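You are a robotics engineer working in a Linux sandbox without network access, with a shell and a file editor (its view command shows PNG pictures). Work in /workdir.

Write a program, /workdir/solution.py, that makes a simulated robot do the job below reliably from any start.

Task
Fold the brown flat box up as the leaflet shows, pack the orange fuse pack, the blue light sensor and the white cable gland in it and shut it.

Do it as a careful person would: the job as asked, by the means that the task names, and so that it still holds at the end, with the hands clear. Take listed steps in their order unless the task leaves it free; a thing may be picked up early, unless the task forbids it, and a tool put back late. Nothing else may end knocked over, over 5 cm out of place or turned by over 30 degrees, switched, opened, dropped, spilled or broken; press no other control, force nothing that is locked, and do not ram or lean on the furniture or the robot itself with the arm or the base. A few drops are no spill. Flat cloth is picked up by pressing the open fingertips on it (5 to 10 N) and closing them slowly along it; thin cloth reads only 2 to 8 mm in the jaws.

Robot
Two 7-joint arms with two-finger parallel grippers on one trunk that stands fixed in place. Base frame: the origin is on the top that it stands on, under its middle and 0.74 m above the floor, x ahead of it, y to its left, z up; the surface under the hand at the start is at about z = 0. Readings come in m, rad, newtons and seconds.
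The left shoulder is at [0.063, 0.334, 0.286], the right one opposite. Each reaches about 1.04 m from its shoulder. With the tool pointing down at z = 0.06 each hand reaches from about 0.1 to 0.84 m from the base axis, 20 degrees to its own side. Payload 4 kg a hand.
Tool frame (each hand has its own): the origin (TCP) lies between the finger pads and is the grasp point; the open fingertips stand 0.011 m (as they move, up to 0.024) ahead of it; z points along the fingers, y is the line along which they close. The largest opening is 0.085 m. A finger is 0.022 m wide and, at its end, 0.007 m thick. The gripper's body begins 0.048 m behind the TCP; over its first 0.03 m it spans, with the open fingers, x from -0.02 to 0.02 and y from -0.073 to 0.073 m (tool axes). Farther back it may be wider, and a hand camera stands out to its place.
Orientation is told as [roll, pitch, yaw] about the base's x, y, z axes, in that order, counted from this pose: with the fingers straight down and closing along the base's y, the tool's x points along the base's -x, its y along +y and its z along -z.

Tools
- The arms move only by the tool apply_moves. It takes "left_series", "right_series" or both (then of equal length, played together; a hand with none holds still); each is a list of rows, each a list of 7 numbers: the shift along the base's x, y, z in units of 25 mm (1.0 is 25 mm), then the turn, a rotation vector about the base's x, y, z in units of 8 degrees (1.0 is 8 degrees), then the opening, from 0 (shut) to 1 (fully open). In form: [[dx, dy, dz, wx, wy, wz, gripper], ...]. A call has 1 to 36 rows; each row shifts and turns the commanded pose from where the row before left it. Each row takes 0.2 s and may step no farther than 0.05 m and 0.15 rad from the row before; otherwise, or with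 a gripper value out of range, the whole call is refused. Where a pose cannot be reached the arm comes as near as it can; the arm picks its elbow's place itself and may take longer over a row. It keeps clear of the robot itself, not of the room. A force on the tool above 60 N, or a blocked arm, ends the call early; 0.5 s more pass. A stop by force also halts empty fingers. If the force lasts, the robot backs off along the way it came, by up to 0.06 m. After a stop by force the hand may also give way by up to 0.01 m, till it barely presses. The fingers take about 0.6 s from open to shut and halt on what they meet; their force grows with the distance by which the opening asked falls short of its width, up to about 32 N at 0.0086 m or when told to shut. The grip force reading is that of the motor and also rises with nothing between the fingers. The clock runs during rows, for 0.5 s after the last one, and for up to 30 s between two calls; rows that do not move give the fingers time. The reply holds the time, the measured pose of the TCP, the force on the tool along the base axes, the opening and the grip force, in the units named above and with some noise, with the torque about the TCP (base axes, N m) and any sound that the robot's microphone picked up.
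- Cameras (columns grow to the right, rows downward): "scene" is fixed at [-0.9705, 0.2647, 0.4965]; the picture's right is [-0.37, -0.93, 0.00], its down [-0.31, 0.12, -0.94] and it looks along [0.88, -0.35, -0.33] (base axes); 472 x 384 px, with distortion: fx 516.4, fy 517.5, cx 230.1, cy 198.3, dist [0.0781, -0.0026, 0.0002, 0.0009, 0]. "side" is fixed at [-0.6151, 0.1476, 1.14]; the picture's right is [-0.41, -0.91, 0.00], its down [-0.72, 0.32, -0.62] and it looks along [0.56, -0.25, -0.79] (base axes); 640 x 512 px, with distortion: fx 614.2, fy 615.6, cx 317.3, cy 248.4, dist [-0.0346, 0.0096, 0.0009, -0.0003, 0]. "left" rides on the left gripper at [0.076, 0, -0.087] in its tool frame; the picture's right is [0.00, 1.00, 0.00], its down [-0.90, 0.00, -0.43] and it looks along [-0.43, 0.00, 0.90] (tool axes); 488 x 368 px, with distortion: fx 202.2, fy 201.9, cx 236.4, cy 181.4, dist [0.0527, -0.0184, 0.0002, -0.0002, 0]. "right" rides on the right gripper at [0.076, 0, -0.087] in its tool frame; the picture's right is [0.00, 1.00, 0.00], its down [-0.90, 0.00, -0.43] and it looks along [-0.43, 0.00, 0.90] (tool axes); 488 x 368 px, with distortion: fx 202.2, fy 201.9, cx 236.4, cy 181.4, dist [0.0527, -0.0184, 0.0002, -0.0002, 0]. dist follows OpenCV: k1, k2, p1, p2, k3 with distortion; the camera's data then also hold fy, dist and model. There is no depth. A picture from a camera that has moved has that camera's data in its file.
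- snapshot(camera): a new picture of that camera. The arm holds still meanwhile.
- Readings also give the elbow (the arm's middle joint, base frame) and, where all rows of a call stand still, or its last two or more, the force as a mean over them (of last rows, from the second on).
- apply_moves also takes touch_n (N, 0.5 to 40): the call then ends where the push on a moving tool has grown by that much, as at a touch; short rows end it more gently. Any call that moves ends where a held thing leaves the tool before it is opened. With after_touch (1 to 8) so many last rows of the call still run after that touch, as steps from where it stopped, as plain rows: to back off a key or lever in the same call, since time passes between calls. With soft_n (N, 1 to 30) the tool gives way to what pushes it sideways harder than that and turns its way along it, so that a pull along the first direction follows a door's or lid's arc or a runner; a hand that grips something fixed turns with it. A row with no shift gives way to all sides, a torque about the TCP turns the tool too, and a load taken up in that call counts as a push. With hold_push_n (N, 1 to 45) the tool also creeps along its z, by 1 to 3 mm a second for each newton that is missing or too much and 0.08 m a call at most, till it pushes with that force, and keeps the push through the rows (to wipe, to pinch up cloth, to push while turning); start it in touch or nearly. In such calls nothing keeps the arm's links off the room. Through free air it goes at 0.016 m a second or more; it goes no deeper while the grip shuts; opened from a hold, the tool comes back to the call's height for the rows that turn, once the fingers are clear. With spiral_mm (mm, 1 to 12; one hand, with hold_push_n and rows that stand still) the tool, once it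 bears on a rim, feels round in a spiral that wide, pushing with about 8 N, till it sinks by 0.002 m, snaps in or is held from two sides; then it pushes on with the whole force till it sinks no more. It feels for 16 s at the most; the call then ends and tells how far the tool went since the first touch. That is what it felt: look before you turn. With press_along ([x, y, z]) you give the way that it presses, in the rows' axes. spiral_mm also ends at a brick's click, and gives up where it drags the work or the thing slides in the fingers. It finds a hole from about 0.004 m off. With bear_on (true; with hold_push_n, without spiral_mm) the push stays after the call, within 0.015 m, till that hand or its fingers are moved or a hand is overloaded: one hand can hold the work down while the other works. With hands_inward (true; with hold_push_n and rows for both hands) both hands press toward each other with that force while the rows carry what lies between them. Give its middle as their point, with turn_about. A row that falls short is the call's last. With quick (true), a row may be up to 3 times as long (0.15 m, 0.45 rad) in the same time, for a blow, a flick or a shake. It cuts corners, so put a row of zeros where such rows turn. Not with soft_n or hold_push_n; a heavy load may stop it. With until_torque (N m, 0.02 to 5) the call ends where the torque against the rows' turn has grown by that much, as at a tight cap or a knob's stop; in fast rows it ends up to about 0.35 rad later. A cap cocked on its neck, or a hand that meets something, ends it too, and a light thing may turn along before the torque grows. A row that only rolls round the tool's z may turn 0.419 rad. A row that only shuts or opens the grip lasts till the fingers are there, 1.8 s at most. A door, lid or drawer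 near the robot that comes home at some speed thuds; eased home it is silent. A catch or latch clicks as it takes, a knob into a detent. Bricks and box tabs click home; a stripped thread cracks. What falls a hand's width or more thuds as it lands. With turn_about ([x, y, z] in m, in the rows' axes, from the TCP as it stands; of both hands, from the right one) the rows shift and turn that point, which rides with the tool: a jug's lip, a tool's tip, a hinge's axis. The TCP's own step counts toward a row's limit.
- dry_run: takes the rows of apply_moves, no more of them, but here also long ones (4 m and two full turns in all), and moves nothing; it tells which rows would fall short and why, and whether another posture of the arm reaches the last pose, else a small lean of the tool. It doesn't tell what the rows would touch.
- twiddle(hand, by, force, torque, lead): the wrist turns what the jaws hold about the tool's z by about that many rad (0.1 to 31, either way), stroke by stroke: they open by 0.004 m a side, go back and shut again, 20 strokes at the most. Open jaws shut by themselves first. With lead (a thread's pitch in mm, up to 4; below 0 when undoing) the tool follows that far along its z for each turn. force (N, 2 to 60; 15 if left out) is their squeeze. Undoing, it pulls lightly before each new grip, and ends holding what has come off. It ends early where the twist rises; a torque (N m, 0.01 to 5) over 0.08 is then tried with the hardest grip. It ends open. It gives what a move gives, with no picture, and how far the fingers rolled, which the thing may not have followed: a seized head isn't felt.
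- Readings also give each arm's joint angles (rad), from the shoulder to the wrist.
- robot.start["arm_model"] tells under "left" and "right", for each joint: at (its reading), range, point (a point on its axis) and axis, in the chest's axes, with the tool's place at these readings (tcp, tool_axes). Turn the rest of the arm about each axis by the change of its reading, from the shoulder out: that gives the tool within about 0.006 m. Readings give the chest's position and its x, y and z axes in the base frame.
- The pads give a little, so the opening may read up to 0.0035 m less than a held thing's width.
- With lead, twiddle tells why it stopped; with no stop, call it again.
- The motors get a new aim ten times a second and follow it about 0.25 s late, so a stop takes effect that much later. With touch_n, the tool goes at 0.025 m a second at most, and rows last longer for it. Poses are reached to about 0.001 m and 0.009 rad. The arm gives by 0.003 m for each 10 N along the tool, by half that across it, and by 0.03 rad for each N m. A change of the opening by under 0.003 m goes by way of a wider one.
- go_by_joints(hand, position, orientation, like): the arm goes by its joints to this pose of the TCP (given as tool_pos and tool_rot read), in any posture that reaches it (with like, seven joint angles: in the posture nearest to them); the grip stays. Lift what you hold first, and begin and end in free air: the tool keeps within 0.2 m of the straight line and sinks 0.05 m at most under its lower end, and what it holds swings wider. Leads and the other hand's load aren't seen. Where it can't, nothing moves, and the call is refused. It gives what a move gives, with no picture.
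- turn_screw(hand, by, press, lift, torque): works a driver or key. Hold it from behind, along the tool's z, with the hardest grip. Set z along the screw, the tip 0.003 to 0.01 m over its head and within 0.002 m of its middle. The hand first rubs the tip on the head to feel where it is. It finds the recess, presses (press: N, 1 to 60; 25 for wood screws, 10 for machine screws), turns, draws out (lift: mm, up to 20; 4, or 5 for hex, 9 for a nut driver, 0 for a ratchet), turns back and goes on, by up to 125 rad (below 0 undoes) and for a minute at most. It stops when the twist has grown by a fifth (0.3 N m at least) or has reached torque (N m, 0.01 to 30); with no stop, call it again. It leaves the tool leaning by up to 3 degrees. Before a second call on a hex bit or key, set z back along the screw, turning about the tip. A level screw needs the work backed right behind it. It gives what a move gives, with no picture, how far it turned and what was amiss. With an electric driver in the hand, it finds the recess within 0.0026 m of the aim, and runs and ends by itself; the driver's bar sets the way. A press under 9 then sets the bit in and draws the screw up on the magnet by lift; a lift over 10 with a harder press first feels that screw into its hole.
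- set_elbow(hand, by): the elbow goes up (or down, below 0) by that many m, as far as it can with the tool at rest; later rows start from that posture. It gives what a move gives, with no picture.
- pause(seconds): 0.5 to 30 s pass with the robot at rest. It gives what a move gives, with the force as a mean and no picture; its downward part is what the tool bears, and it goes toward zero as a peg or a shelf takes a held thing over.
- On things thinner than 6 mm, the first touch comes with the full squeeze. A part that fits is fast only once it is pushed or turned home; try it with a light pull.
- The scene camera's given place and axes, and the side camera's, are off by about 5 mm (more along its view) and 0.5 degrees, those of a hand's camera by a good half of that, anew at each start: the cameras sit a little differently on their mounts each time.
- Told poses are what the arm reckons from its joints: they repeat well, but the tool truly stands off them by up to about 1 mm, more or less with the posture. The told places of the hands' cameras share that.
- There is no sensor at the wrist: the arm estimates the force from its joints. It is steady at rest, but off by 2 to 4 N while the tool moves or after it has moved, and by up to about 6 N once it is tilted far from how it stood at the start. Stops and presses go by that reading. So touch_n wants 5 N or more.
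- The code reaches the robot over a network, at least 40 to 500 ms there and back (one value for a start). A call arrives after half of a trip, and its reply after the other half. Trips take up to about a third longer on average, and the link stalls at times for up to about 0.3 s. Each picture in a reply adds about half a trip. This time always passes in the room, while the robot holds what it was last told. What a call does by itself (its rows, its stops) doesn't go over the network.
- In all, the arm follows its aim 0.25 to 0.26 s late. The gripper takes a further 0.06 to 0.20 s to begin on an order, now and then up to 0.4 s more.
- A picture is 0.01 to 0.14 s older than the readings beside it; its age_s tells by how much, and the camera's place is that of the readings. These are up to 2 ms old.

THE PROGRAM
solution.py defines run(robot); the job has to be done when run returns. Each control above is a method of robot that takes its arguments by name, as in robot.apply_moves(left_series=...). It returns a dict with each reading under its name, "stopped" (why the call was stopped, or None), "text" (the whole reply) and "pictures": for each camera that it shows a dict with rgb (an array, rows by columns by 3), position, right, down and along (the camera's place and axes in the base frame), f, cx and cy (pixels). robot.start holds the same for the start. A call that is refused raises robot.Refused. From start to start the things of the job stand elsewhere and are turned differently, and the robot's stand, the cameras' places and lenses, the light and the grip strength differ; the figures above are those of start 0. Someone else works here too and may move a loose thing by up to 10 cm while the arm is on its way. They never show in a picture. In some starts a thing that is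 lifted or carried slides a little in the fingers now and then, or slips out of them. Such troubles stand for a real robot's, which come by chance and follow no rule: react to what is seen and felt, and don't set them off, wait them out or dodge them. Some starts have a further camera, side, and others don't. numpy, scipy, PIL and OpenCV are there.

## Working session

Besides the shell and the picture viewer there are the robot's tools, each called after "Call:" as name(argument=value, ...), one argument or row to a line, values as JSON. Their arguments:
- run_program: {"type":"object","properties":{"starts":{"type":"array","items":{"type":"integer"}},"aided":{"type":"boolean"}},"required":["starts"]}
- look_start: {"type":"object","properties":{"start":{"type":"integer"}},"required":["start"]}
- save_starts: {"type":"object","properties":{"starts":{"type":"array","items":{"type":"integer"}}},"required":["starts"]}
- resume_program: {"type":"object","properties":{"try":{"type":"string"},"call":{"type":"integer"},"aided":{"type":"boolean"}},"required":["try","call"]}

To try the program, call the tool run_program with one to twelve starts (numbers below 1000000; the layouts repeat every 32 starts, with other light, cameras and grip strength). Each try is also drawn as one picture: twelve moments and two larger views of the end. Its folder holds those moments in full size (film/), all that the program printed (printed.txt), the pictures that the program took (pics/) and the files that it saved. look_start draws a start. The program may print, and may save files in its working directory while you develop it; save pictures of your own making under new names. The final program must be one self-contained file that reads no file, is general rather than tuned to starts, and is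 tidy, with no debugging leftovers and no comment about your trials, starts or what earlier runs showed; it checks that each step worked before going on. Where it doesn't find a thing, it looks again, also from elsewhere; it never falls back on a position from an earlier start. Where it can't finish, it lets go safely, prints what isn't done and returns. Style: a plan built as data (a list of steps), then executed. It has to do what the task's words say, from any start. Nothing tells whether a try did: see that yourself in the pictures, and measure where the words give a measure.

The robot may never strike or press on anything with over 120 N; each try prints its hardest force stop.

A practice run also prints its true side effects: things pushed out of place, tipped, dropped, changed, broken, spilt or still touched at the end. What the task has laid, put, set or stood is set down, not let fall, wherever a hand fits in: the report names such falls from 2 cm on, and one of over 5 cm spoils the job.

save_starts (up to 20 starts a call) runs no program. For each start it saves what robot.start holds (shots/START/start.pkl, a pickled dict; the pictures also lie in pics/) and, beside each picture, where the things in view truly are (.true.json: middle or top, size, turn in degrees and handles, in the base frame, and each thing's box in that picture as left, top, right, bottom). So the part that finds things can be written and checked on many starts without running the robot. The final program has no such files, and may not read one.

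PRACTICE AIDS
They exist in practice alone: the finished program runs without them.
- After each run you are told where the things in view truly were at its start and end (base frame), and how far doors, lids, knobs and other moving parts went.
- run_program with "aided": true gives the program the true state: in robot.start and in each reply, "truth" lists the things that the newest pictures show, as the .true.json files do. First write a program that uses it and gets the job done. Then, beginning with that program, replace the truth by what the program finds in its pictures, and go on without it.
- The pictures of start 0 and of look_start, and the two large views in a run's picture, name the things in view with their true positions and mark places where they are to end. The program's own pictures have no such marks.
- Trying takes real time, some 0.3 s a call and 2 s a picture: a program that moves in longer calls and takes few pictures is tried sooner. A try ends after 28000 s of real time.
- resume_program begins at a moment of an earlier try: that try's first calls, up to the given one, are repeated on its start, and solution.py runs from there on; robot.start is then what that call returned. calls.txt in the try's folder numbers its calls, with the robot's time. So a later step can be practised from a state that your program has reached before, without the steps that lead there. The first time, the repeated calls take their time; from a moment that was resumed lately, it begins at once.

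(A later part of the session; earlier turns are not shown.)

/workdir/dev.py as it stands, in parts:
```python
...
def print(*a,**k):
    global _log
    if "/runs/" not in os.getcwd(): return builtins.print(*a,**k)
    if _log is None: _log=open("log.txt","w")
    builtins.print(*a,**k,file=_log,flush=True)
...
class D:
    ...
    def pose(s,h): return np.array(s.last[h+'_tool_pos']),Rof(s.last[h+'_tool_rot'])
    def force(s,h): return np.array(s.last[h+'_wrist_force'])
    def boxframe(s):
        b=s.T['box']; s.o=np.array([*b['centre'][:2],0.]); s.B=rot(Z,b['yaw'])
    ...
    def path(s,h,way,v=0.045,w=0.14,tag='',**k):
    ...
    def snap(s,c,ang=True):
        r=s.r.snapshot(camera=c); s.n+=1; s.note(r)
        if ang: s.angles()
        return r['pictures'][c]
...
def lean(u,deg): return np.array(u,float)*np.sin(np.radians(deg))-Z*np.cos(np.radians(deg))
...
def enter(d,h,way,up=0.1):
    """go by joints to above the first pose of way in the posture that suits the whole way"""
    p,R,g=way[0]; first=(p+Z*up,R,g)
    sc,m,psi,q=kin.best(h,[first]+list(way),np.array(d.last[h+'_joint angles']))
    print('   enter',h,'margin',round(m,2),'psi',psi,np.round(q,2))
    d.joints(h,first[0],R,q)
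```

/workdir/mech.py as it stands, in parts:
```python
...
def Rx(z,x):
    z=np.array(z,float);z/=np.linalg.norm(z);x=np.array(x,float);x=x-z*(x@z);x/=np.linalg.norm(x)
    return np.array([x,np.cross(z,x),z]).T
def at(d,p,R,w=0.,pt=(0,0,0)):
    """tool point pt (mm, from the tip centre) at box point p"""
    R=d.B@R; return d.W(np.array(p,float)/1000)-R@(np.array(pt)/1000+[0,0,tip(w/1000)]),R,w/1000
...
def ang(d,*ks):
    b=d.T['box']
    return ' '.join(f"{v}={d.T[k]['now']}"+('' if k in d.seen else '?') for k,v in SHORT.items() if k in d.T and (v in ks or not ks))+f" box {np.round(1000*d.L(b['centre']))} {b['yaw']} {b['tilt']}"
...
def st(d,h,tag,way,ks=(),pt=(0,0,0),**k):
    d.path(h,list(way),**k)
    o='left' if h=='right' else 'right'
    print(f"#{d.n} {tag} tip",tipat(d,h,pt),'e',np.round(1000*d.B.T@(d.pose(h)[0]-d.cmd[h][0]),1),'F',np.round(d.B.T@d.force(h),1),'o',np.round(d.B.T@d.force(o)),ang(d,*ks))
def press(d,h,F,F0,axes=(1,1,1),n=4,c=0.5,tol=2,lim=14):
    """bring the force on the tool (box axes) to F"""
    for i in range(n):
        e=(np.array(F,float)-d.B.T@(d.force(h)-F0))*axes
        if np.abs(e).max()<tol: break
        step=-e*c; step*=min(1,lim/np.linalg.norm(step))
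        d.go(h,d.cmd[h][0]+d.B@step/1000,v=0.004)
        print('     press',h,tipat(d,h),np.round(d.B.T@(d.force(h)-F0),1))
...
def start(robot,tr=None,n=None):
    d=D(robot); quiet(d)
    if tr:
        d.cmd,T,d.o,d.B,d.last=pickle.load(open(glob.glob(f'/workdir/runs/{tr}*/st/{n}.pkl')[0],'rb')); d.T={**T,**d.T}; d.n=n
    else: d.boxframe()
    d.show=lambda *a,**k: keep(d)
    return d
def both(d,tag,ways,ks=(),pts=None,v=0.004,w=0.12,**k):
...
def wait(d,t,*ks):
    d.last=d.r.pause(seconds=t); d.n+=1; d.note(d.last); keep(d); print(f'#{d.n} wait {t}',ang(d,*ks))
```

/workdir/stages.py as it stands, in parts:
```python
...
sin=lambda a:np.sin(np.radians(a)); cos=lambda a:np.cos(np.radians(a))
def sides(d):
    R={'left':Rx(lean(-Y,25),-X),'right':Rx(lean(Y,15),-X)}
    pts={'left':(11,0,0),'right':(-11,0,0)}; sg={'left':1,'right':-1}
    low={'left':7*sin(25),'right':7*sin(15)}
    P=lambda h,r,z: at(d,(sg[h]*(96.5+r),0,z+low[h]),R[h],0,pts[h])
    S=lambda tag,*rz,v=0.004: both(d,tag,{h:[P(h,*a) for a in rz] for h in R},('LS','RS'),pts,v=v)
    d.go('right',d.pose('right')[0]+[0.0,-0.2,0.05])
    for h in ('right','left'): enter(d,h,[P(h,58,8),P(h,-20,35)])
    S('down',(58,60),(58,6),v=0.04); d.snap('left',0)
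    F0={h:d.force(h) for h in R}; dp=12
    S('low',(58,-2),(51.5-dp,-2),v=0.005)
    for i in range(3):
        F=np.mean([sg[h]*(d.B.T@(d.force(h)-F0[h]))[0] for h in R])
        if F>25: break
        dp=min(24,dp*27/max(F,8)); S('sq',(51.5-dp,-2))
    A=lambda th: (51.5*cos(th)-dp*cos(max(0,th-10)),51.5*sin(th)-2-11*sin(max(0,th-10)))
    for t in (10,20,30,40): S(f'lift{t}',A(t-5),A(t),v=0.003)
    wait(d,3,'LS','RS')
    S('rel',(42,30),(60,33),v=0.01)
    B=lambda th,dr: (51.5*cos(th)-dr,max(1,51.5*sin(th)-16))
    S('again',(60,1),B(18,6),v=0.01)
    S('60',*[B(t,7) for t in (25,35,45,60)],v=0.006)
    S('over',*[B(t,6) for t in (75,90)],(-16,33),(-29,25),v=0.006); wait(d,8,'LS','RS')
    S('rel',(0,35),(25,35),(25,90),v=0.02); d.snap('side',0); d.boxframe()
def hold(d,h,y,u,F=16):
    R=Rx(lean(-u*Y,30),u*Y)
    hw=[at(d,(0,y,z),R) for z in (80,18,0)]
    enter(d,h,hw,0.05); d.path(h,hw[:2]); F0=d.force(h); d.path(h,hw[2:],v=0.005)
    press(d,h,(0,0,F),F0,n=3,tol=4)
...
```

```bash
cd /workdir; ./lastlog | grep -v '^    q\|enter'; ./sheet 4 0.8
```

```text
runs/020_start14
#4 down l [154.7  -0.3   8.6] e[ 0. -0. -0.] F[2. 0. 1.] r [-154.8    0.8    7.6] e[-0.  1. -0.] F[ 2. -3.  1.] LS=0.0 RS=0.0 box [0. 0. 2.] 43.0 0
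#6 low l [152.6  -2.1   1.4] e[16. -2.  1.] F[17.  1.  4.] r [-142.6   -0.5    0.6] e[-6. -0.  1.] F[-20.  -2.   4.] LS=-0.0 RS=-0.0 box [ 5. -1.  2.] 43.0 0
#7 sq l [155.4  -2.6   1.5] e[24. -2.  1.] F[23.  1.  4.] r [-139.8   -0.5    0.7] e[-9. -0.  1.] F[-26.  -1.   6.] LS=-0.0 RS=-0.0 box [ 7. -1.  2.] 42.0 0
#8 sq l [156.5  -3.    1.6] e[27. -3.  1.] F[25.  1.  4.] r [-138.8   -0.1    0.7] e[-10.  -0.   1.] F[-29.  -1.   6.] LS=0.0 RS=0.0 box [ 9. -1.  2.] 42.0 0
#9 lift10 l [157.1  -2.4   6.6] e[28. -2. -3.] F[28.  0.  0.] r [-137.1    0.1    8.2] e[-9.  0. -0.] F[-27.  -2.   3.] LS=8.7 RS=6.0 box [ 9. -0.  2.] 42.0 0
#10 lift20 l [155.2  -2.4  15. ] e[28. -2. -1.] F[29.  1.  2.] r [-135.4    0.2   15.9] e[-9.  0.  1.] F[-26.  -2.   4.] LS=17.6 RS=15.3 box [ 9. -0.  2.] 42.0 0
#11 lift30 l [150.4  -3.5  26.7] e[27. -3.  4.] F[27.  4.  9.] r [-132.1    0.3   23.8] e[-9.  0.  2.] F[-26.  -1.   8.] LS=27.3 RS=29.8 box [10. -1.  2.] 42.0 0
#12 lift40 l [140.1  -4.1  39.6] e[20. -4. 11.] F[23.  7. 17.] r [-127.7    0.2   30.7] e[-8.  0.  3.] F[-24.  -2.  12.] LS=36.3 RS=49.0 box [10. -1.  2.] 42.0 0
#13 wait 3 LS=36.6 RS=53.4 box [10. -2.  2.] 42.0 0
#14 rel l [156.1  -0.4  35.7] e[-0. -1. -0.] F[1. 1. 0.] r [-156.2    0.6   35.3] e[0. 1. 0.] F[-1. -1.  2.] LS=16.1 RS=26.3 box [-1.  1.  2.] 42.0 0
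#15 again l [146.5  -1.3   5. ] e[ 7. -1.  1.] F[10.  2.  3.] r [-141.8    0.6    3.2] e[-2.  1.  0.] F[-9. -2.  2.] LS=16.6 RS=27.8 box [4. 1. 2.] 42.0 0
#16 60 l [118.1  -1.2  31. ] e[ 3. -1. -1.] F[5. 0. 0.] r [-116.2    0.6   29.6] e[-1.  1. -1.] F[-4. -1.  0.] LS=39.2 RS=92.2 box [20.  1.  6.] 42.0 2
#17 over l [72.2 -1.3 28.1] e[ 4. -1.  0.] F[ 8. -1.  2.] r [-70.5   0.9  30. ] e[-3.  1.  3.] F[-9. -3. 10.] LS=139.5 RS=128.9 box [-6.  1.  2.] 42.0 0
#18 wait 8 LS=142.7 RS=129.8 box [-6.  1.  2.] 42.0 0
#19 rel l [121.   -0.7  93.1] e[-0. -1.  0.] F[ 2.  2. -0.] r [-121.     0.3   91.7] e[ 1.  0. -0.] F[ 0. -1.  2.] LS=84.3 RS=76.2 box [-6.  1.  2.] 42.0 0
     press right [ -0.1 -35.2   7.7] [-0.4  0.6 14.2]
#30 45 tip [ 81.2 116.4  27.2] e [-0.   0.4  0.2] F [2.4 1.3 0.9] o [-1. -1. 16.] RS=87.8 RB=38.6 box [0. 0. 2.] 42.0 0
#31 90 tip [59.5 92.  27.2] e [-0.1 -0.3  0.2] F [2.5 1.3 0.2] o [-1. -1. 16.] RS=85.7 RB=84.9 box [0. 0. 2.] 42.0 0
#32 135 tip [62.5 56.7 27.5] e [-0.1 -0.3  0.5] F [1.6 1.6 0.9] o [-1. -1. 16.] RS=76.1 RB=132.2 box [0. 0. 2.] 42.0 0
#33 more tip [69.8 48.7 27.1] e [0.5 0.4 0.1] F [1.7 2.3 0.4] o [-0. -1. 16.] RS=72.6 RB=144.0 box [0. 0. 2.] 42.0 0
#34 wait 6 RS=72.4 RB=143.6 box [0. 0. 2.] 42.0 0
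#35 rel tip [ 69.7 107.1  90.3] e [ 0.4 -0.5  0.3] F [0.8 0.4 0.3] o [ 0. -1. 16.] RS=72.0 RB=84.3 box [0. 0. 2.] 42.0 0
   !! None [left hand out of reach, approached as far as the arm can: row 3 (row 3: the arm would meet the other arm; short by 0.004 m and 0.0 rad)]
   !! None [left hand out of reach, approached as far as the arm can: row 1 (row 1: the arm would meet the other arm; short by 0.035 m and 0.0 rad)]
   !! None [left hand out of reach, approached as far as the arm can: row 1 (row 1: the arm would meet the other arm; short by 0.008 m and 0.0 rad)]
#39 45 tip [-44.3 109.5  90.4] e [0. 0. 0.] F [1.8 0.7 0.6] o [ 0. -1. 16.] LS=84.3 LB=0.1 box [0. 0. 2.] 42.0 0
   !! None [left hand out of reach, approached as far as the arm can: row 1 (row 1: the arm would meet the other arm; short by 0.007 m and 0.0 rad)]
#40 90 tip [-44.6 108.6  89.5] e [0. 0. 0.] F [0.9 0.7 0.9] o [-0. -1. 16.] LS=84.3 LB=0.1 box [0. 0. 2.] 42.0 0
   !! None [left hand out of reach, approached as far as the arm can: row 1 (row 1: the arm would meet the other arm; short by 0.008 m and 0.0 rad)]
#41 135 tip [-44.6 108.7  89.7] e [0. 0. 0.] F [1.  0.8 0.8] o [-0. -1. 16.] LS=84.3 LB=0.1 box [0. 0. 2.] 42.0 0
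   !! None [left hand out of reach, approached as far as the arm can: row 1 (row 1: the arm would meet the other arm; short by 0.008 m and 0.0 rad)]
#42 more tip [-44.6 108.7  89.7] e [0. 0. 0.] F [1.  1.1 0.4] o [-0. -1. 16.] LS=84.3 LB=0.1 box [0. 0. 2.] 42.0 0
#43 wait 6 LS=84.2 LB=0.1 box [0. 0. 2.] 42.0 0
   !! None [left hand out of reach, approached as far as the arm can: row 1 (row 1: the arm would meet the other arm; short by 0.019 m and 0.0 rad)]
#44 rel tip [-44.6 108.7  89.7] e [0. 0. 0.] F [1.2 0.9 0.7] o [-0. -1. 16.] LS=84.2 LB=0.1 box [0. 0. 2.] 42.0 0
     press left [-0.9 33.6  7.9] [ 1.9  3.8 13.1]
#56 45 tip [  81.  -116.2   27.4] e [-0.3 -0.2  0.4] F [ 1.5 -2.2  1.5] o [ 3.  2. 13.] RS=89.9 RF=40.8 box [-1. -1.  2.] 42.0 0
#57 90 tip [ 59.1 -92.   27.1] e [-0.4  0.3  0.1] F [ 0.  -2.1  0.9] o [ 3.  2. 13.] RS=87.9 RF=88.2 box [-1. -1.  2.] 42.0 0
#58 135 tip [ 62.5 -56.7  27.1] e [-0.1  0.2  0.1] F [-0.  -2.   2.6] o [ 3.  2. 14.] RS=76.0 RF=135.0 box [-1. -1.  2.] 42.0 0
#59 more tip [ 69.7 -48.4  27.6] e [ 0.4 -0.1  0.6] F [-1.6 -1.3  1.1] o [ 3.  2. 14.] RS=72.1 RF=146.2 box [-1. -1.  2.] 42.0 0
#60 wait 6 RS=72.0 RF=146.0 box [-1. -1.  2.] 42.0 0
#61 rel tip [  69.7 -108.1   90.7] e [ 0.5 -0.4  0.7] F [-0.5 -1.3  1.8] o [ 3.  2. 13.] RS=72.0 RF=85.7 box [-1. -1.  2.] 42.0 0
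#65 45 tip [ -82.9 -119.    27.6] e [-1.5 -2.8  0.6] F [-6.8 -7.6  0.6] o [ 3.  3. 15.] LS=107.7 LF=21.5 box [ 0. -1.  4.] 43.0 1
#66 90 tip [ -63.2 -103.2   31.4] e [ -3.5 -10.4   4.5] F [-10.6 -14.4   5.5] o [ 6.  8. 19.] LS=120.4 LF=23.6 box [10.  5.  6.] 47.0 3
#67 135 tip [-62.1 -57.4  27.8] e [ 0.6 -0.3  0.8] F [-1.9 -3.7  1.6] o [ 4.  3. 15.] LS=119.7 LF=1.6 box [19. 17.  2.] 50.0 0
#68 more tip [-69.1 -48.2  27.5] e [0.2 0.1 0.5] F [-2.8 -2.3  2. ] o [ 4.  3. 15.] LS=110.8 LF=3.4 box [19. 17.  2.] 50.0 0
#69 wait 6 LS=110.8 LF=3.4 box [19. 17.  2.] 50.0 0
#70 rel tip [ -69.1 -107.6   91.1] e [0.2 0.1 1.1] F [-0.2  0.4  0.2] o [ 4.  2. 14.] LS=84.3 LF=9.3 box [20. 15.  2.] 51.0 0
72 LS=84.3 RS=72.0 LF=9.3 RF=85.3 LB=-1.0 RB=83.7 fw=-0.0 wt=0.0 iw=1.3 bw=0.1 lid=-0.1 flap=0.0? LW=0.4? RW=0.3? box [20. 15.  2.] 51.0 0
/workdir/runs/020_start14 8
```

```bash
cd /workdir; python3 - <<'E'
s=open('stages.py').read()
a=s.index("    for t in (10,20,30,40)"); b=s.index("    S('rel',(0,35)")
s=s[:a]+'''    S('lift',*[A(t) for t in range(5,40,5)],v=0.003)
    wait(d,2,'LS','RS')
    S('rel',(44,27),(60,30),v=0.01)
    S('again',(60,1),(40,2),v=0.01)
    S('60',(24,4),v=0.005)
    S('90',(12,18),(-2,28),v=0.005)
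    S('over',(-16,30),(-27,24),v=0.006); wait(d,6,'LS','RS')
'''+s[b:]
a=s.index("def hold")
s=s[:a]+'''def hold(d,h,p,u,F=16,tilt=30):
    u=np.array([*u,0.]);u/=np.linalg.norm(u)
    R=Rx(lean(-u,tilt),u)
    hw=[at(d,(*p,z),R) for z in (80,18,0)]
    enter(d,h,hw,0.05); d.path(h,hw[:2]); F0=d.force(h); d.path(h,hw[2:],v=0.005)
    press(d,h,(0,0,F),F0,n=3,tol=4)
def unhold(d,h):
    d.go(h,d.pose(h)[0]+[0,0,0.002],v=0.01); d.go(h,d.cmd[h][0]+[0,0,0.1])
def ear(d,h,sx,u,v,tilt,cam):
    R=rot(Y,sx*6)@Rx(lean(-v*Y,tilt),cam*X)
    key=('R' if sx>0 else 'L')+('B' if u>0 else 'F'); ks=(key,key[0]+'S')
    P=lambda ps,r=42,z=14: at(d,(sx*(97-r*sin(ps)),u*(78+r*cos(ps)),z),R)
    enter(d,h,[P(-45),P(120)])
    d.path(h,[P(-45,z=90)]); d.snap(h,0); d.path(h,[P(-45)])
    st(d,h,'45',[P(a) for a in (-20,0,25)],ks,v=0.008)
    st(d,h,'90',[P(a) for a in (45,70)],ks,v=0.008)
    st(d,h,'135',[P(a) for a in (90,105,120,130)],ks,v=0.008); wait(d,5,*ks)
    st(d,h,'rel',[P(100),P(70),P(45),P(45,z=90)],ks,v=0.02)
def ears(d):
    d.path('left',[at(d,(60,220,130),Rx(lean(-Y,30),-X))])
    hold(d,'right',(-10,-35),(0,-1)); ear(d,'left',1,1,1,25,-1); unhold(d,'right')
    d.path('right',[at(d,(-100,-200,120),Rx(lean(Y,30),-Y))])
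    hold(d,'left',(30,35),(0.5,1),tilt=35)
    ear(d,'right',-1,1,-1,28,-1); ear(d,'right',-1,-1,-1,15,-1); ear(d,'right',1,-1,-1,15,-1)
    d.snap('side',0); d.snap('right',0); print(d.n,ang(d))
'''
open('stages.py','w').write(s)
E
cat > solution.py <<'E'
import sys; sys.path.insert(0,'/workdir')
from stages import *
def run(robot):
    d=start(robot)
    sides(d); ears(d)
E
```

```text
(no output)
```

Call:
run_program(
  starts=[14],
  aided=true,
)

```text
start 14: the program ran to its end; ended at 142 s after 68 calls; force stops 0; side effects: kit box is still touched; picture: runs/021_start14/film.png
truly, at the start (base frame, m): brown flat box middle [0.325, -0.393, 0.002], turned 43.0 degrees; orange fuse pack middle [0.55, -0.58, 0.009], turned 122.0 degrees; brown flat box inside top [0.323, -0.392, 0.003], turned 43.0 degrees; blue light sensor middle [0.468, -0.624, 0.009], turned -83.0 degrees; white cable gland middle [0.588, -0.413, 0.01], turned -51.0 degrees; leaflet middle [0.51, -0.116, 0.133], turned -39.0 degrees; brown flat box front wall middle [0.397, -0.472, 0.002], turned to -0.0 degrees (shut 90.0, open 0.0); brown flat box wall top middle [0.417, -0.493, 0.002], turned to -0.0 degrees (shut 90.0, open 0.0); brown flat box inner wall middle [0.436, -0.514, 0.002], turned to -0.0 degrees (shut 90.0, open 0.0); brown flat box right front ear middle [0.487, -0.39, 0.002], turned to -0.0 degrees (shut 90.0, open 0.0); brown flat box right side middle [0.414, -0.31, 0.002], turned to 0.0 degrees (shut 90.0, open 0.0); brown flat box left front ear middle [0.308, -0.555, 0.002], turned to -0.0 degrees (shut 90.0, open 0.0); brown flat box right back ear middle [0.342, -0.232, 0.002], turned to 0.0 degrees (shut 90.0, open 0.0); brown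 flat box right lid wing middle [0.262, -0.161, 0.002], turned to 0.0 degrees (shut 90.0, open 0.0); brown flat box left side middle [0.235, -0.476, 0.002], turned to 0.0 degrees (shut 90.0, open 0.0); brown flat box back wall middle [0.252, -0.315, 0.002], turned to -0.0 degrees (shut 90.0, open 0.0)
truly, at the end (base frame, m): brown flat box middle [0.341, -0.379, 0.002], turned 41.0 degrees; orange fuse pack middle [0.55, -0.58, 0.009], turned 122.0 degrees; brown flat box inside top [0.34, -0.378, 0.003], turned 41.0 degrees; blue light sensor middle [0.468, -0.624, 0.009], turned -83.0 degrees; white cable gland middle [0.588, -0.413, 0.01], turned -51.0 degrees; brown flat box right back ear middle [0.341, -0.271, 0.031], turned to 84.4 degrees (shut 90.0, open 0.0); brown flat box back wall middle [0.27, -0.298, 0.002], turned to 0.1 degrees (shut 90.0, open 0.0); brown flat box right side middle [0.416, -0.313, 0.027], turned to 82.4 degrees (shut 90.0, open 0.0); brown flat box right front ear middle [0.447, -0.392, 0.031], turned to 86.6 degrees (shut 90.0, open 0.0); brown flat box front wall middle [0.412, -0.459, 0.002], turned to 0.1 degrees (shut 90.0, open 0.0); brown flat box wall top middle [0.431, -0.481, 0.002], turned to -0.1 degrees (shut 90.0, open 0.0); brown flat box inner wall middle [0.45, -0.502, 0.002], turned to -0.0 degrees (shut 90.0, open 0.0); brown flat box left side middle [0.252, -0.457, 0.014], turned to 30.1 degrees (shut 90.0, open 0.0); brown flat box left back ear middle [0.181, -0.377, 0.014], turned to -0.8 degrees (shut 90.0, open 0.0); brown flat box lid middle [0.203, -0.222, 0.002], turned to -0.1 degrees (shut 90.0, open 0.0); brown flat box right lid wing middle [0.284, -0.146, 0.002], turned to 0.1 degrees (shut 90.0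, open 0.0)
truly, parts that move: brown flat box front wall turns from 90 (shut) to 0 (open) degrees: -0 at the start, -0 to 0.5 on the way, 0.1 at the end; brown flat box wall top turns from 90 (shut) to 0 (open) degrees: -0 at the start, -0.1 to -0 on the way, -0.1 at the end; brown flat box inner wall turns from 90 (shut) to 0 (open) degrees: -0 at the start, -0 to -0 on the way, -0 at the end; brown flat box right front ear turns from 90 (shut) to 0 (open) degrees: -0 at the start, -19.5 to 148.8 on the way, 86.6 at the end; brown flat box right side turns from 90 (shut) to 0 (open) degrees: 0 at the start, 0 to 144.9 on the way, 82.4 at the end; brown flat box left front ear turns from 90 (shut) to 0 (open) degrees: -0 at the start, -1.6 to -0 on the way, -1.6 at the end; brown flat box right back ear turns from 90 (shut) to 0 (open) degrees: 0 at the start, -19.8 to 145.2 on the way, 84.4 at the end; brown flat box right lid wing turns from 90 (shut) to 0 (open) degrees: 0 at the start, 0 to 0.1 on the way, 0.1 at the end
```

```bash
cd /workdir; ./lastlog | grep -v '^    q\|enter'; ./sheet 4 0.8
```

```text
runs/021_start14
#4 down l [154.7  -0.3   8.6] e[ 0. -0. -0.] F[2. 0. 1.] r [-154.8    0.8    7.6] e[-0.  1. -0.] F[ 2. -3.  1.] LS=0.0 RS=0.0 box [0. 0. 2.] 43.0 0
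#6 low l [152.6  -2.1   1.4] e[16. -2.  1.] F[17.  1.  4.] r [-142.6   -0.5    0.6] e[-6. -0.  1.] F[-20.  -2.   4.] LS=-0.0 RS=-0.0 box [ 5. -1.  2.] 43.0 0
#7 sq l [155.4  -2.6   1.5] e[24. -2.  1.] F[23.  1.  4.] r [-139.8   -0.5    0.7] e[-9. -0.  1.] F[-26.  -1.   6.] LS=-0.0 RS=-0.0 box [ 7. -1.  2.] 42.0 0
#8 sq l [156.5  -3.    1.6] e[27. -3.  1.] F[25.  1.  4.] r [-138.8   -0.1    0.7] e[-10.  -0.   1.] F[-29.  -1.   6.] LS=0.0 RS=0.0 box [ 9. -1.  2.] 42.0 0
#9 lift l [145.6  -3.6  34. ] e[24. -3.  8.] F[26.  5. 14.] r [-129.6    0.5   27.7] e[-8.  0.  3.] F[-24.  -1.  10.] LS=32.3 RS=40.2 box [10. -1.  2.] 42.0 0
#10 wait 2 LS=32.6 RS=42.2 box [10. -1.  2.] 42.0 0
#11 rel l [155.6  -0.1  32.9] e[-1. -0. -0.] F[ 2.  1. -0.] r [-156.4    0.5   32.3] e[0. 1. 0.] F[ 2. -1.  0.] LS=13.1 RS=19.1 box [-1.  1.  2.] 42.0 0
#12 again l [149.4  -2.2   5.8] e[13. -2.  1.] F[14.  2.  3.] r [-141.6   -0.5    4.1] e[-5. -0.  0.] F[-15.  -1.   3.] LS=14.3 RS=21.0 box [4. 0. 2.] 42.0 0
#13 60 l [135.6  -6.4  19.2] e[15. -6. 12.] F[13.  4. 17.] r [-127.7   -1.4    7.4] e[-7. -1.  2.] F[-20.  -3.   6.] LS=18.8 RS=67.7 box [17. -1.  2.] 42.0 0
#14 90 l [101.4  -1.   30.8] e[ 7. -1. -0.] F[10.  0.  3.] r [-97.5   0.4  30. ] e[-3.  0.  0.] F[-9. -2.  2.] LS=49.7 RS=136.5 box [33.  3.  2.] 43.0 0
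#15 over l [77.7 -3.1 32.9] e[ 8. -3.  6.] F[11.  1.  8.] r [-71.2   0.2  27.2] e[-2.  0.  1.] F[-5. -1.  5.] LS=108.1 RS=141.6 box [18.  2.  2.] 43.0 0
#16 wait 6 LS=109.6 RS=144.9 box [18.  2.  2.] 43.0 0
#17 rel l [121.4   0.2  93.3] e[-0.  0.  0.] F[2. 0. 0.] r [-121.2    0.    92.2] e[0. 0. 0.] F[-0. -2.  0.] LS=62.9 RS=85.3 box [17.  3.  2.] 43.0 0
     press right [-10.3 -35.1   7.7] [-0.3 -0.4 14.5]
#28 45 tip [ 79.2 116.5  14.4] e [-0.1  0.4  0.4] F [2.7 2.4 0.3] o [ 0. -1. 17.] RS=86.8 RB=41.8 box [0. 0. 2.] 43.0 0
#29 90 tip [57.  93.2 14. ] e [-0.6  0.8  0.1] F [2.9 1.4 0. ] o [ 0. -1. 18.] RS=86.7 RB=81.1 box [0. 0. 2.] 43.0 0
#30 135 tip [64.1 50.5 14.3] e [-0.8 -0.5  0.4] F [0.  0.8 0.4] o [-0. -1. 18.] RS=82.4 RB=145.2 box [0. 0. 2.] 43.0 0
#31 wait 5 RS=81.9 RB=145.1 box [0. 0. 2.] 43.0 0
#32 rel tip [ 67.3 108.3  90.5] e [-0.1  0.6  0.6] F [1.7 0.1 0.5] o [-0. -2. 18.] RS=81.5 RB=84.6 box [0. 0. 2.] 43.0 0
     press left [29.8 33.5  8.5] [ 0.7  1.9 12.8]
#44 45 tip [-79.1 116.3  13.9] e [ 0.2  0.2 -0.1] F [ 0.6 -1.7  2.4] o [ 3.  1. 12.] LS=30.3 LB=-1.6 box [ 4. -4.  2.] 42.0 0
#45 90 tip [-57.6  93.   14. ] e [-0.   0.6  0. ] F [-1.1 -0.6  2.3] o [ 3.  1. 12.] LS=30.3 LB=-1.6 box [ 4. -4.  2.] 42.0 0
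#46 135 tip [-64.9  51.6  13.5] e [-0.1  0.6 -0.5] F [-1.2 -1.   1.2] o [ 3.  1. 12.] LS=30.3 LB=-1.6 box [ 4. -4.  2.] 42.0 0
#47 wait 5 LS=30.3 LB=-1.6 box [ 4. -4.  2.] 42.0 0
#48 rel tip [-67.  107.6  89.8] e [ 0.4  0.  -0.1] F [-0.7 -0.9  1.4] o [ 3.  1. 12.] LS=30.3 LB=-1.6 box [ 4. -4.  2.] 42.0 0
#53 45 tip [ -78.9 -115.8   13.7] e [ 0.4  0.3 -0.3] F [ 0.7 -2.3  0.2] o [ 3.  1. 12.] LS=30.1 LF=-1.6 box [ 4. -4.  2.] 42.0 0
#54 90 tip [-57.3 -92.5  14.4] e [ 0.3 -0.1  0.4] F [ 0.1 -2.3  1.8] o [ 3.  1. 12.] LS=30.1 LF=-1.6 box [ 4. -4.  2.] 42.0 0
#55 135 tip [-64.9 -50.9  13.8] e [-0.1  0.  -0.2] F [-1.9 -1.7  3.1] o [ 3.  1. 12.] LS=30.1 LF=-1.6 box [ 4. -4.  2.] 42.0 0
#56 wait 5 LS=30.1 LF=-1.6 box [ 4. -4.  2.] 42.0 0
#57 rel tip [ -67.3 -107.9   90.8] e [ 0.1 -0.2  0.8] F [-0.2 -0.6  0.9] o [ 3.  1. 12.] LS=30.1 LF=-1.6 box [ 4. -4.  2.] 42.0 0
#62 45 tip [  79.1 -116.5   14.3] e [-0.1 -0.5  0.3] F [ 0.3 -2.7  0.1] o [ 3.  0. 12.] RS=88.5 RF=50.1 box [ 4. -4.  2.] 41.0 0
#63 90 tip [ 56.7 -92.7  14.2] e [-0.8 -0.3  0.2] F [ 0.  -2.8  1.3] o [ 3.  0. 12.] RS=89.8 RF=93.8 box [ 4. -4.  2.] 41.0 0
#64 135 tip [ 65.3 -51.   14. ] e [ 0.5 -0.   0. ] F [-1.7 -2.7  1. ] o [ 3.  1. 12.] RS=83.4 RF=148.8 box [ 4. -4.  2.] 41.0 0
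#65 wait 5 RS=83.2 RF=148.4 box [ 4. -4.  2.] 41.0 0
#66 rel tip [  67.8 -107.8   90.6] e [ 0.5 -0.1  0.6] F [-2.3 -2.2 -0.1] o [ 2.  0. 12.] RS=82.4 RF=86.6 box [ 4. -4.  2.] 41.0 0
68 LS=30.1 RS=82.4 LF=-1.6? RF=86.6 LB=-0.8 RB=84.4 fw=0.1 wt=-0.1 iw=-0.0 bw=0.1 lid=-0.1 flap=0.0? LW=0.1? RW=0.1 box [ 4. -4.  2.] 41.0 0
/workdir/runs/021_start14 8
```

```bash
cd /workdir; python3 - <<'E'
s=open('stages.py').read()
a=s.index("    S('again'"); b=s.index("    S('rel',(0,35)")
s=s[:a]+'''    S('again',(60,1),(44,1),v=0.008)
    B=lambda th: (51.5*cos(th)-6,1+51.5*(sin(th)-sin(15))-max(0,th-45)/45*9)
    for h in ('left','right'):
        T=lambda tag,*rz: both(d,tag,{g:[P(g,*a) if g==h else tuple(d.cmd[g]) for a in rz] for g in R},('LS','RS'),pts,v=0.005)
        T('45',B(25),B(35),B(45)); T('90',B(60),B(75),B(90)); T('135',(-16,28),(-26,22))
    wait(d,5,'LS','RS')
'''+s[b:]
open('stages.py','w').write(s)
E
```

```text
(no output)
```

Call:
run_program(
  starts=[14],
  aided=true,
)

```text
start 14: the program ran to its end; ended at 148 s after 71 calls; force stops 0; side effects: kit box is still touched; picture: runs/022_start14/film.png
truly, at the start (base frame, m): brown flat box middle [0.325, -0.393, 0.002], turned 43.0 degrees; orange fuse pack middle [0.55, -0.58, 0.009], turned 122.0 degrees; brown flat box inside top [0.323, -0.392, 0.003], turned 43.0 degrees; blue light sensor middle [0.468, -0.624, 0.009], turned -83.0 degrees; white cable gland middle [0.588, -0.413, 0.01], turned -51.0 degrees; leaflet middle [0.51, -0.116, 0.133], turned -39.0 degrees; brown flat box front wall middle [0.397, -0.472, 0.002], turned to -0.0 degrees (shut 90.0, open 0.0); brown flat box wall top middle [0.417, -0.493, 0.002], turned to -0.0 degrees (shut 90.0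, open 0.0); brown flat box inner wall middle [0.436, -0.514, 0.002], turned to -0.0 degrees (shut 90.0, open 0.0); brown flat box right front ear middle [0.487, -0.39, 0.002], turned to -0.0 degrees (shut 90.0, open 0.0); brown flat box right side middle [0.414, -0.31, 0.002], turned to 0.0 degrees (shut 90.0, open 0.0); brown flat box left front ear middle [0.308, -0.555, 0.002], turned to -0.0 degrees (shut 90.0, open 0.0); brown flat box right back ear middle [0.342, -0.232, 0.002], turned to 0.0 degrees (shut 90.0, open 0.0); brown flat box right lid wing middle [0.262, -0.161, 0.002], turned to 0.0 degrees (shut 90.0, open 0.0); brown flat box left side middle [0.235, -0.476, 0.002], turned to 0.0 degrees (shut 90.0, open 0.0); brown flat box back wall middle [0.252, -0.315, 0.002], turned to -0.0 degrees (shut 90.0, open 0.0)
truly, at the end (base frame, m): brown flat box middle [0.38, -0.377, 0.002], turned 44.0 degrees; orange fuse pack middle [0.55, -0.58, 0.009], turned 122.0 degrees; brown flat box inside top [0.379, -0.376, 0.003], turned 44.0 degrees; blue light sensor middle [0.468, -0.624, 0.009], turned -83.0 degrees; white cable gland middle [0.588, -0.413, 0.01], turned -51.0 degrees; brown flat box back wall middle [0.305, -0.3, 0.002], turned to 0.1 degrees (shut 90.0, open 0.0); brown flat box right back ear middle [0.376, -0.268, 0.032], turned to 84.9 degrees (shut 90.0, open 0.0); brown flat box left back ear middle [0.232, -0.372, 0.026], turned to 1.0 degrees (shut 90.0, open 0.0); brown flat box front wall middle [0.454, -0.454, 0.002], turned to 0.0 degrees (shut 90.0, open 0.0); brown flat box left side middle [0.306, -0.448, 0.027], turned to 76.9 degrees (shut 90.0, open 0.0); brown flat box wall top middle [0.475, -0.475, 0.002], turned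 to 0.5 degrees (shut 90.0, open 0.0); brown flat box right front ear middle [0.528, -0.384, 0.027], turned to -0.6 degrees (shut 90.0, open 0.0); brown flat box right side middle [0.452, -0.307, 0.027], turned to 79.3 degrees (shut 90.0, open 0.0); brown flat box inner wall middle [0.494, -0.495, 0.002], turned to 0.5 degrees (shut 90.0, open 0.0); brown flat box lid middle [0.234, -0.227, 0.002], turned to -0.1 degrees (shut 90.0, open 0.0); brown flat box left front ear middle [0.381, -0.526, 0.026], turned to 0.3 degrees (shut 90.0, open 0.0)
truly, parts that move: brown flat box front wall turns from 90 (shut) to 0 (open) degrees: -0 at the start, -1 to 0.5 on the way, 0 at the end; brown flat box wall top turns from 90 (shut) to 0 (open) degrees: -0 at the start, -0 to 0.5 on the way, 0.5 at the end; brown flat box inner wall turns from 90 (shut) to 0 (open) degrees: -0 at the start, -0 to 0.5 on the way, 0.5 at the end; brown flat box right front ear turns from 90 (shut) to 0 (open) degrees: -0 at the start, -6.2 to -0 on the way, -0.6 at the end; brown flat box right side turns from 90 (shut) to 0 (open) degrees: 0 at the start, 0 to 138.8 on the way, 79.3 at the end; brown flat box left front ear turns from 90 (shut) to 0 (open) degrees: -0 at the start, -0 to 6.4 on the way, 0.3 at the end; brown flat box right back ear turns from 90 (shut) to 0 (open) degrees: 0 at the start, -6.4 to 146.3 on the way, 84.9 at the end; brown flat box right lid wing turns from 90 (shut) to 0 (open) degrees: 0 at the start, 0 to 0.2 on the way, 0.2 at the end
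```

```bash
cd /workdir; ./lastlog | grep -v '^    q\|enter'; ./sheet 4 0.8
```

```text
runs/022_start14
#4 down l [154.2  -0.6   9.3] e[-0. -1.  0.] F[1. 0. 0.] r [-154.4    0.6    6.9] e[-0.  0. -1.] F[ 2. -3.  1.] LS=0.0 RS=0.0 box [0. 0. 2.] 43.0 0
#6 low l [152.6  -1.9   1.4] e[16. -2.  1.] F[16.  1.  3.] r [-142.7   -0.7    0.6] e[-6. -1.  1.] F[-20.  -2.   4.] LS=-0.0 RS=-0.0 box [ 4. -1.  2.] 42.0 0
#7 sq l [155.   -2.6   1.5] e[24. -2.  1.] F[22.  2.  4.] r [-140.2   -0.7    0.7] e[-10.  -1.   1.] F[-25.  -1.   6.] LS=-0.0 RS=-0.0 box [ 7. -1.  2.] 42.0 0
#8 sq l [156.7  -3.4   1.5] e[28. -3.  1.] F[26.  1.  4.] r [-138.7   -0.3    0.6] e[-10.  -0.   1.] F[-28.  -1.   5.] LS=-0.0 RS=-0.0 box [ 9. -1.  2.] 42.0 0
#9 lift l [145.1  -3.7  34.5] e[24. -3.  9.] F[26.  6. 14.] r [-129.7    0.5   27.4] e[-9.  1.  3.] F[-24.  -1.   9.] LS=32.0 RS=41.0 box [10. -1.  2.] 42.0 0
#10 wait 2 LS=32.8 RS=43.4 box [10. -1.  2.] 42.0 0
#11 rel l [156.6  -0.1  33. ] e[ 0. -0.  0.] F[2. 0. 0.] r [-156.     0.8   31.6] e[ 1.  1. -0.] F[3. 0. 0.] LS=13.2 RS=19.8 box [-1.  1.  2.] 42.0 0
#12 again l [148.4  -1.7   4.3] e[ 8. -2.  0.] F[9. 1. 2.] r [-143.     0.5    2.2] e[-2.  0. -1.] F[-7. -0.  2.] LS=13.5 RS=20.6 box [3. 0. 2.] 42.0 0
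#13 45 l [133.3  -1.4  27. ] e[ 6. -1. -0.] F[9. 2. 2.] r [-142.4    0.4    2.5] e[-2.  0. -0.] F[-7. -1.  2.] LS=13.9 RS=52.2 box [4. 0. 2.] 42.0 0
#14 90 l [95.2 -1.8 33.9] e[ 5. -2.  1.] F[ 8. -0.  3.] r [-141.4    0.5    2.8] e[-1.  1.  0.] F[-5. -3.  1.] LS=13.9 RS=104.0 box [ 5. -1.  2.] 42.0 0
#15 135 l [77.2 -2.4 27. ] e[ 7. -2.  2.] F[8. 1. 5.] r [-141.8    0.6    2.8] e[-1.  1.  0.] F[-6. -2.  3.] LS=13.9 RS=136.1 box [ 5. -1.  2.] 42.0 0
#16 45 l [76.9 -2.7 26.8] e[ 6. -3.  2.] F[ 8. -0.  5.] r [-129.2    0.7   25.5] e[-2.  1. -0.] F[-8. -3.  1.] LS=42.8 RS=137.8 box [ 6. -1.  2.] 41.0 0
#17 90 l [76.3 -2.8 27. ] e[ 6. -3.  2.] F[8. 0. 4.] r [-92.2   1.   32.4] e[-2.  1.  0.] F[-4. -2.  3.] LS=90.4 RS=138.8 box [ 6. -0.  2.] 41.0 0
#18 135 l [76.2 -2.8 27. ] e[ 6. -3.  2.] F[ 8. -0.  4.] r [-72.1   0.7  24.4] e[-1.  1.  1.] F[-6. -3.  3.] LS=131.7 RS=138.8 box [ 6. -0.  2.] 41.0 0
#19 wait 5 LS=132.9 RS=138.8 box [ 6. -0.  2.] 41.0 0
#20 rel l [122.2  -0.6  92.5] e[ 1. -1. -0.] F[ 1.  0. -0.] r [-121.8    0.8   92.1] e[-0.  1.  0.] F[ 0. -1.  1.] LS=76.9 RS=82.4 box [ 4. -1.  2.] 41.0 0
     press right [ -9.9 -35.1   7.8] [ 1.3 -0.8 14. ]
#31 45 tip [ 78.4 116.3  13.7] e [-0.9  0.3 -0.3] F [1.6 1.1 0.5] o [ 1. -2. 16.] RS=82.9 RB=43.7 box [0. 0. 2.] 41.0 0
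#32 90 tip [57.  92.5 14.2] e [-0.6  0.1  0.2] F [2.3 2.4 0.5] o [ 2. -2. 15.] RS=83.6 RB=83.1 box [-1.  1.  2.] 41.0 0
#33 135 tip [64.6 50.6 14.4] e [-0.3 -0.4  0.4] F [ 0.4  1.9 -0.8] o [ 1. -2. 16.] RS=79.5 RB=146.3 box [-1.  1.  2.] 41.0 0
#34 wait 5 RS=79.5 RB=146.1 box [-1.  1.  2.] 41.0 0
#35 rel tip [ 67.1 107.8  89.5] e [-0.2  0.1 -0.5] F [ 2.2 -0.2 -0.8] o [ 1. -1. 15.] RS=79.3 RB=85.2 box [-1.  1.  2.] 41.0 0
     press left [29.1 33.7  8.7] [-0.4  3.  12.7]
#47 45 tip [-81.8 120.2  15. ] e [-2.4  3.9  0.9] F [-9.5  3.7  4.6] o [ 8. -3. 12.] LS=106.6 LB=10.1 box [10. -4.  2.] 38.0 0
#48 90 tip [-60.1  98.9  15.5] e [-2.5  6.2  1.3] F [-7.5  5.1  5.5] o [ 6. -3. 11.] LS=104.8 LB=10.3 box [ 33. -20.   2.] 38.0 0
#49 135 tip [-64.5  51.4  14.1] e [0.3 0.3 0. ] F [-2.4 -0.7  1.5] o [ 5. -3. 12.] LS=88.8 LB=0.1 box [ 44. -27.   2.] 41.0 0
#50 wait 5 LS=88.8 LB=0.1 box [ 44. -25.   2.] 41.0 0
#51 rel tip [-67.7 107.9  90.1] e [-0.5  0.2  0.1] F [ 1.4 -1.2  0.4] o [ 6.  2. 14.] LS=76.9 LB=1.0 box [ 43. -23.   2.] 39.0 0
#56 45 tip [ -79.4 -115.9   14. ] e [-0.2  0.2  0. ] F [-1.1 -2.1  1.6] o [ 5.  2. 14.] LS=76.9 LF=0.0 box [ 42. -23.   2.] 39.0 0
#57 90 tip [-60.7 -99.4  15.6] e [-3.1 -6.6  1.7] F [-6.6 -8.7  2.2] o [ 6.  4. 15.] LS=110.2 LF=6.4 box [ 43. -22.   2.] 40.0 0
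#58 135 tip [-65.  -50.9  13.8] e [-0.2  0.1 -0.2] F [-1.1 -2.5  1.2] o [ 6.  4. 15.] LS=89.0 LF=0.3 box [ 44. -21.   2.] 41.0 0
#59 wait 5 LS=89.0 LF=0.3 box [ 45. -22.   2.] 41.0 0
#60 rel tip [ -67.4 -107.4   90.5] e [-0.1  0.3  0.5] F [-1.4  0.2  0.9] o [ 4. -1. 13.] LS=76.9 LF=0.3 box [ 49. -24.   2.] 44.0 0
#65 45 tip [  79.1 -116.2   14.1] e [-0.2 -0.   0.1] F [ 0.1 -1.9 -0.7] o [ 4. -1. 12.] RS=79.3 RF=-0.6 box [ 48. -24.   2.] 44.0 0
#66 90 tip [ 57.1 -92.8  14.3] e [-0.5 -0.4  0.3] F [1.1 0.1 0. ] o [ 4. -1. 13.] RS=79.3 RF=-0.6 box [ 48. -24.   2.] 44.0 0
#67 135 tip [ 64.4 -50.6  13.9] e [-0.4  0.5 -0.1] F [-0.9 -0.4  0. ] o [ 3. -1. 12.] RS=79.3 RF=-0.6 box [ 48. -24.   2.] 44.0 0
#68 wait 5 RS=79.3 RF=-0.6 box [ 48. -24.   2.] 44.0 0
#69 rel tip [  67.3 -108.1   90.2] e [-0.1 -0.4  0.2] F [-0.3 -2.5  1.2] o [ 3. -1. 12.] RS=79.3 RF=-0.6 box [ 48. -24.   2.] 44.0 0
71 LS=76.9 RS=79.3 LF=0.3 RF=-0.6 LB=1.0 RB=84.9 fw=0.0 wt=0.5 iw=0.5 bw=0.1 lid=-0.1 flap=0.0? LW=0.2? RW=0.2? box [ 48. -24.   2.] 44.0 0
/workdir/runs/022_start14 8
```

```bash
cd /workdir; python3 - <<'E'
s=open('stages.py').read()
s=s.replace("def ear(d,h,sx,u,v,tilt,cam):\n    R=rot(Y,sx*6)","def ear(d,h,sx,u,v,tilt,cam,out=6):\n    R=rot(Y,sx*out)")
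s=s.replace("ear(d,'left',1,1,1,25,-1); unhold(d,'right')","ear(d,'left',1,1,1,25,-1)\ndef ears2(d):\n    unhold(d,'right')")
s=s.replace("ear(d,'right',-1,1,-1,28,-1)","ear(d,'right',-1,1,-1,28,-1,22)")
s+='''
def two(d,A,B):
    """pose from the inner tip corners of the inner (A) and outer (B) finger in the y-z plane"""
    A=np.array([0,*A],float);B=np.array([0,*B],float);w=np.linalg.norm(A-B);y=(A-B)/w
    z=np.array([0,y[2],-y[1]])
    return at(d,(A+B)/2,Rx(z,-X),w)
def front1(d,h='right'):
    ks=('fw','wt','iw','LF','RF','LS','RS')
    R=Rx(-Z,-Y); pt=(-11,0,0)
    P=lambda y,z: at(d,(0,y,z),R,0,pt)
    enter(d,h,[P(-200,0),P(-70,80)])
    d.path(h,[P(-197,60),P(-197,6)]); d.snap(h,0)
    S=lambda tag,*yz,v=0.004: st(d,h,tag,[P(*a) for a in yz],ks,pt,v=v)
    S('low',(-197,-2),(-182,-2))
    def C(q,k=0.55,dr=0):
        a=np.cumsum([q,k*q,k*q*0.9]); L=np.array([51,6.8,48.6-dr])
        return -81.6-L@cos(a),L@sin(a)
    for q in (6,12,18,24):
        y,z=C(q); S(f'q{q}',(y+6*cos(2*q-10),z-2-3*sin(2*q)),v=0.003)
    wait(d,3,*ks); S('rel',(y-15,z),(-200,z),v=0.01)
'''
open('stages.py','w').write(s)
E
cat > solution.py <<'E'
import sys; sys.path.insert(0,'/workdir')
from stages import *
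def run(robot):
    d=start(robot,'022',35)
    ears2(d); d.boxframe(); press(d,'left',(0,0,28),np.array([1,1,0.])); front1(d); d.snap('side',0); d.snap('right',0)
E
```

```text
(no output)
```

Call:
resume_program(
  try="022_start14",
  call=35,
  aided=true,
)

```text
start 14: the program ran to its end; ended at 173 s after 52 calls; force stops 0; side effects: kit box is still touched; picture: runs/023_start14/film.png
truly, at the start (base frame, m): brown flat box middle [0.325, -0.393, 0.002], turned 43.0 degrees; orange fuse pack middle [0.55, -0.58, 0.009], turned 122.0 degrees; brown flat box inside top [0.323, -0.392, 0.003], turned 43.0 degrees; blue light sensor middle [0.468, -0.624, 0.009], turned -83.0 degrees; white cable gland middle [0.588, -0.413, 0.01], turned -51.0 degrees; leaflet middle [0.51, -0.116, 0.133], turned -39.0 degrees; brown flat box front wall middle [0.397, -0.472, 0.002], turned to -0.0 degrees (shut 90.0, open 0.0); brown flat box wall top middle [0.417, -0.493, 0.002], turned to -0.0 degrees (shut 90.0, open 0.0); brown flat box inner wall middle [0.436, -0.514, 0.002], turned to -0.0 degrees (shut 90.0, open 0.0); brown flat box right front ear middle [0.487, -0.39, 0.002], turned to -0.0 degrees (shut 90.0, open 0.0); brown flat box right side middle [0.414, -0.31, 0.002], turned to 0.0 degrees (shut 90.0, open 0.0); brown flat box left front ear middle [0.308, -0.555, 0.002], turned to -0.0 degrees (shut 90.0, open 0.0); brown flat box right back ear middle [0.342, -0.232, 0.002], turned to 0.0 degrees (shut 90.0, open 0.0); brown flat box right lid wing middle [0.262, -0.161, 0.002], turned to 0.0 degrees (shut 90.0, open 0.0); brown flat box left side middle [0.235, -0.476, 0.002], turned to 0.0 degrees (shut 90.0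, open 0.0); brown flat box back wall middle [0.252, -0.315, 0.002], turned to -0.0 degrees (shut 90.0, open 0.0)
truly, at the end (base frame, m): brown flat box middle [0.38, -0.378, 0.001], turned 46.0 degrees; orange fuse pack middle [0.55, -0.58, 0.009], turned 122.0 degrees; brown flat box inside top [0.378, -0.377, 0.003], turned 46.0 degrees; blue light sensor middle [0.468, -0.624, 0.009], turned -83.0 degrees; white cable gland middle [0.588, -0.413, 0.01], turned -51.0 degrees; brown flat box back wall middle [0.302, -0.304, 0.002], turned to 0.3 degrees (shut 90.0, open 0.0); brown flat box right back ear middle [0.372, -0.269, 0.032], turned to 84.5 degrees (shut 90.0, open 0.0); brown flat box inner wall middle [0.498, -0.491, 0.008], turned to -1.3 degrees (shut 90.0, open 0.0); brown flat box left back ear middle [0.237, -0.374, 0.028], turned to 13.6 degrees (shut 90.0, open 0.0); brown flat box wall top middle [0.478, -0.472, 0.003], turned to 12.0 degrees (shut 90.0, open 0.0); brown flat box left side middle [0.309, -0.452, 0.026], turned to 76.9 degrees (shut 90.0, open 0.0); brown flat box right side middle [0.45, -0.305, 0.027], turned to 79.3 degrees (shut 90.0, open 0.0); brown flat box front wall middle [0.457, -0.452, 0.002], turned to 0.4 degrees (shut 90.0, open 0.0); brown flat box lid middle [0.228, -0.234, 0.002], turned to -0.3 degrees (shut 90.0, open 0.0); brown flat box left front ear middle [0.387, -0.526, 0.026], turned to 0.0 degrees (shut 90.0, open 0.0); brown flat box right front ear middle [0.528, -0.379, 0.027], turned to -0.6 degrees (shut 90.0, open 0.0)
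truly, parts that move: brown flat box front wall turns from 90 (shut) to 0 (open) degrees: -0 at the start, -0 to 2.1 on the way, 0.4 at the end; brown flat box wall top turns from 90 (shut) to 0 (open) degrees: -0 at the start, -0 to 33.7 on the way, 12 at the end; brown flat box inner wall turns from 90 (shut) to 0 (open) degrees: -0 at the start, -1.3 to 14 on the way, -1.3 at the end; brown flat box right front ear turns from 90 (shut) to 0 (open) degrees: -0 at the start, -6.2 to -0 on the way, -0.6 at the end; brown flat box right side turns from 90 (shut) to 0 (open) degrees: 0 at the start, 0 to 138.8 on the way, 79.3 at the end; brown flat box left front ear turns from 90 (shut) to 0 (open) degrees: -0 at the start, -0 to -0 on the way, 0 at the end; brown flat box right back ear turns from 90 (shut) to 0 (open) degrees: 0 at the start, -6.4 to 146.3 on the way, 84.5 at the end; brown flat box right lid wing turns from 90 (shut) to 0 (open) degrees: 0 at the start, 0 to 0.1 on the way, 0.1 at the end
```

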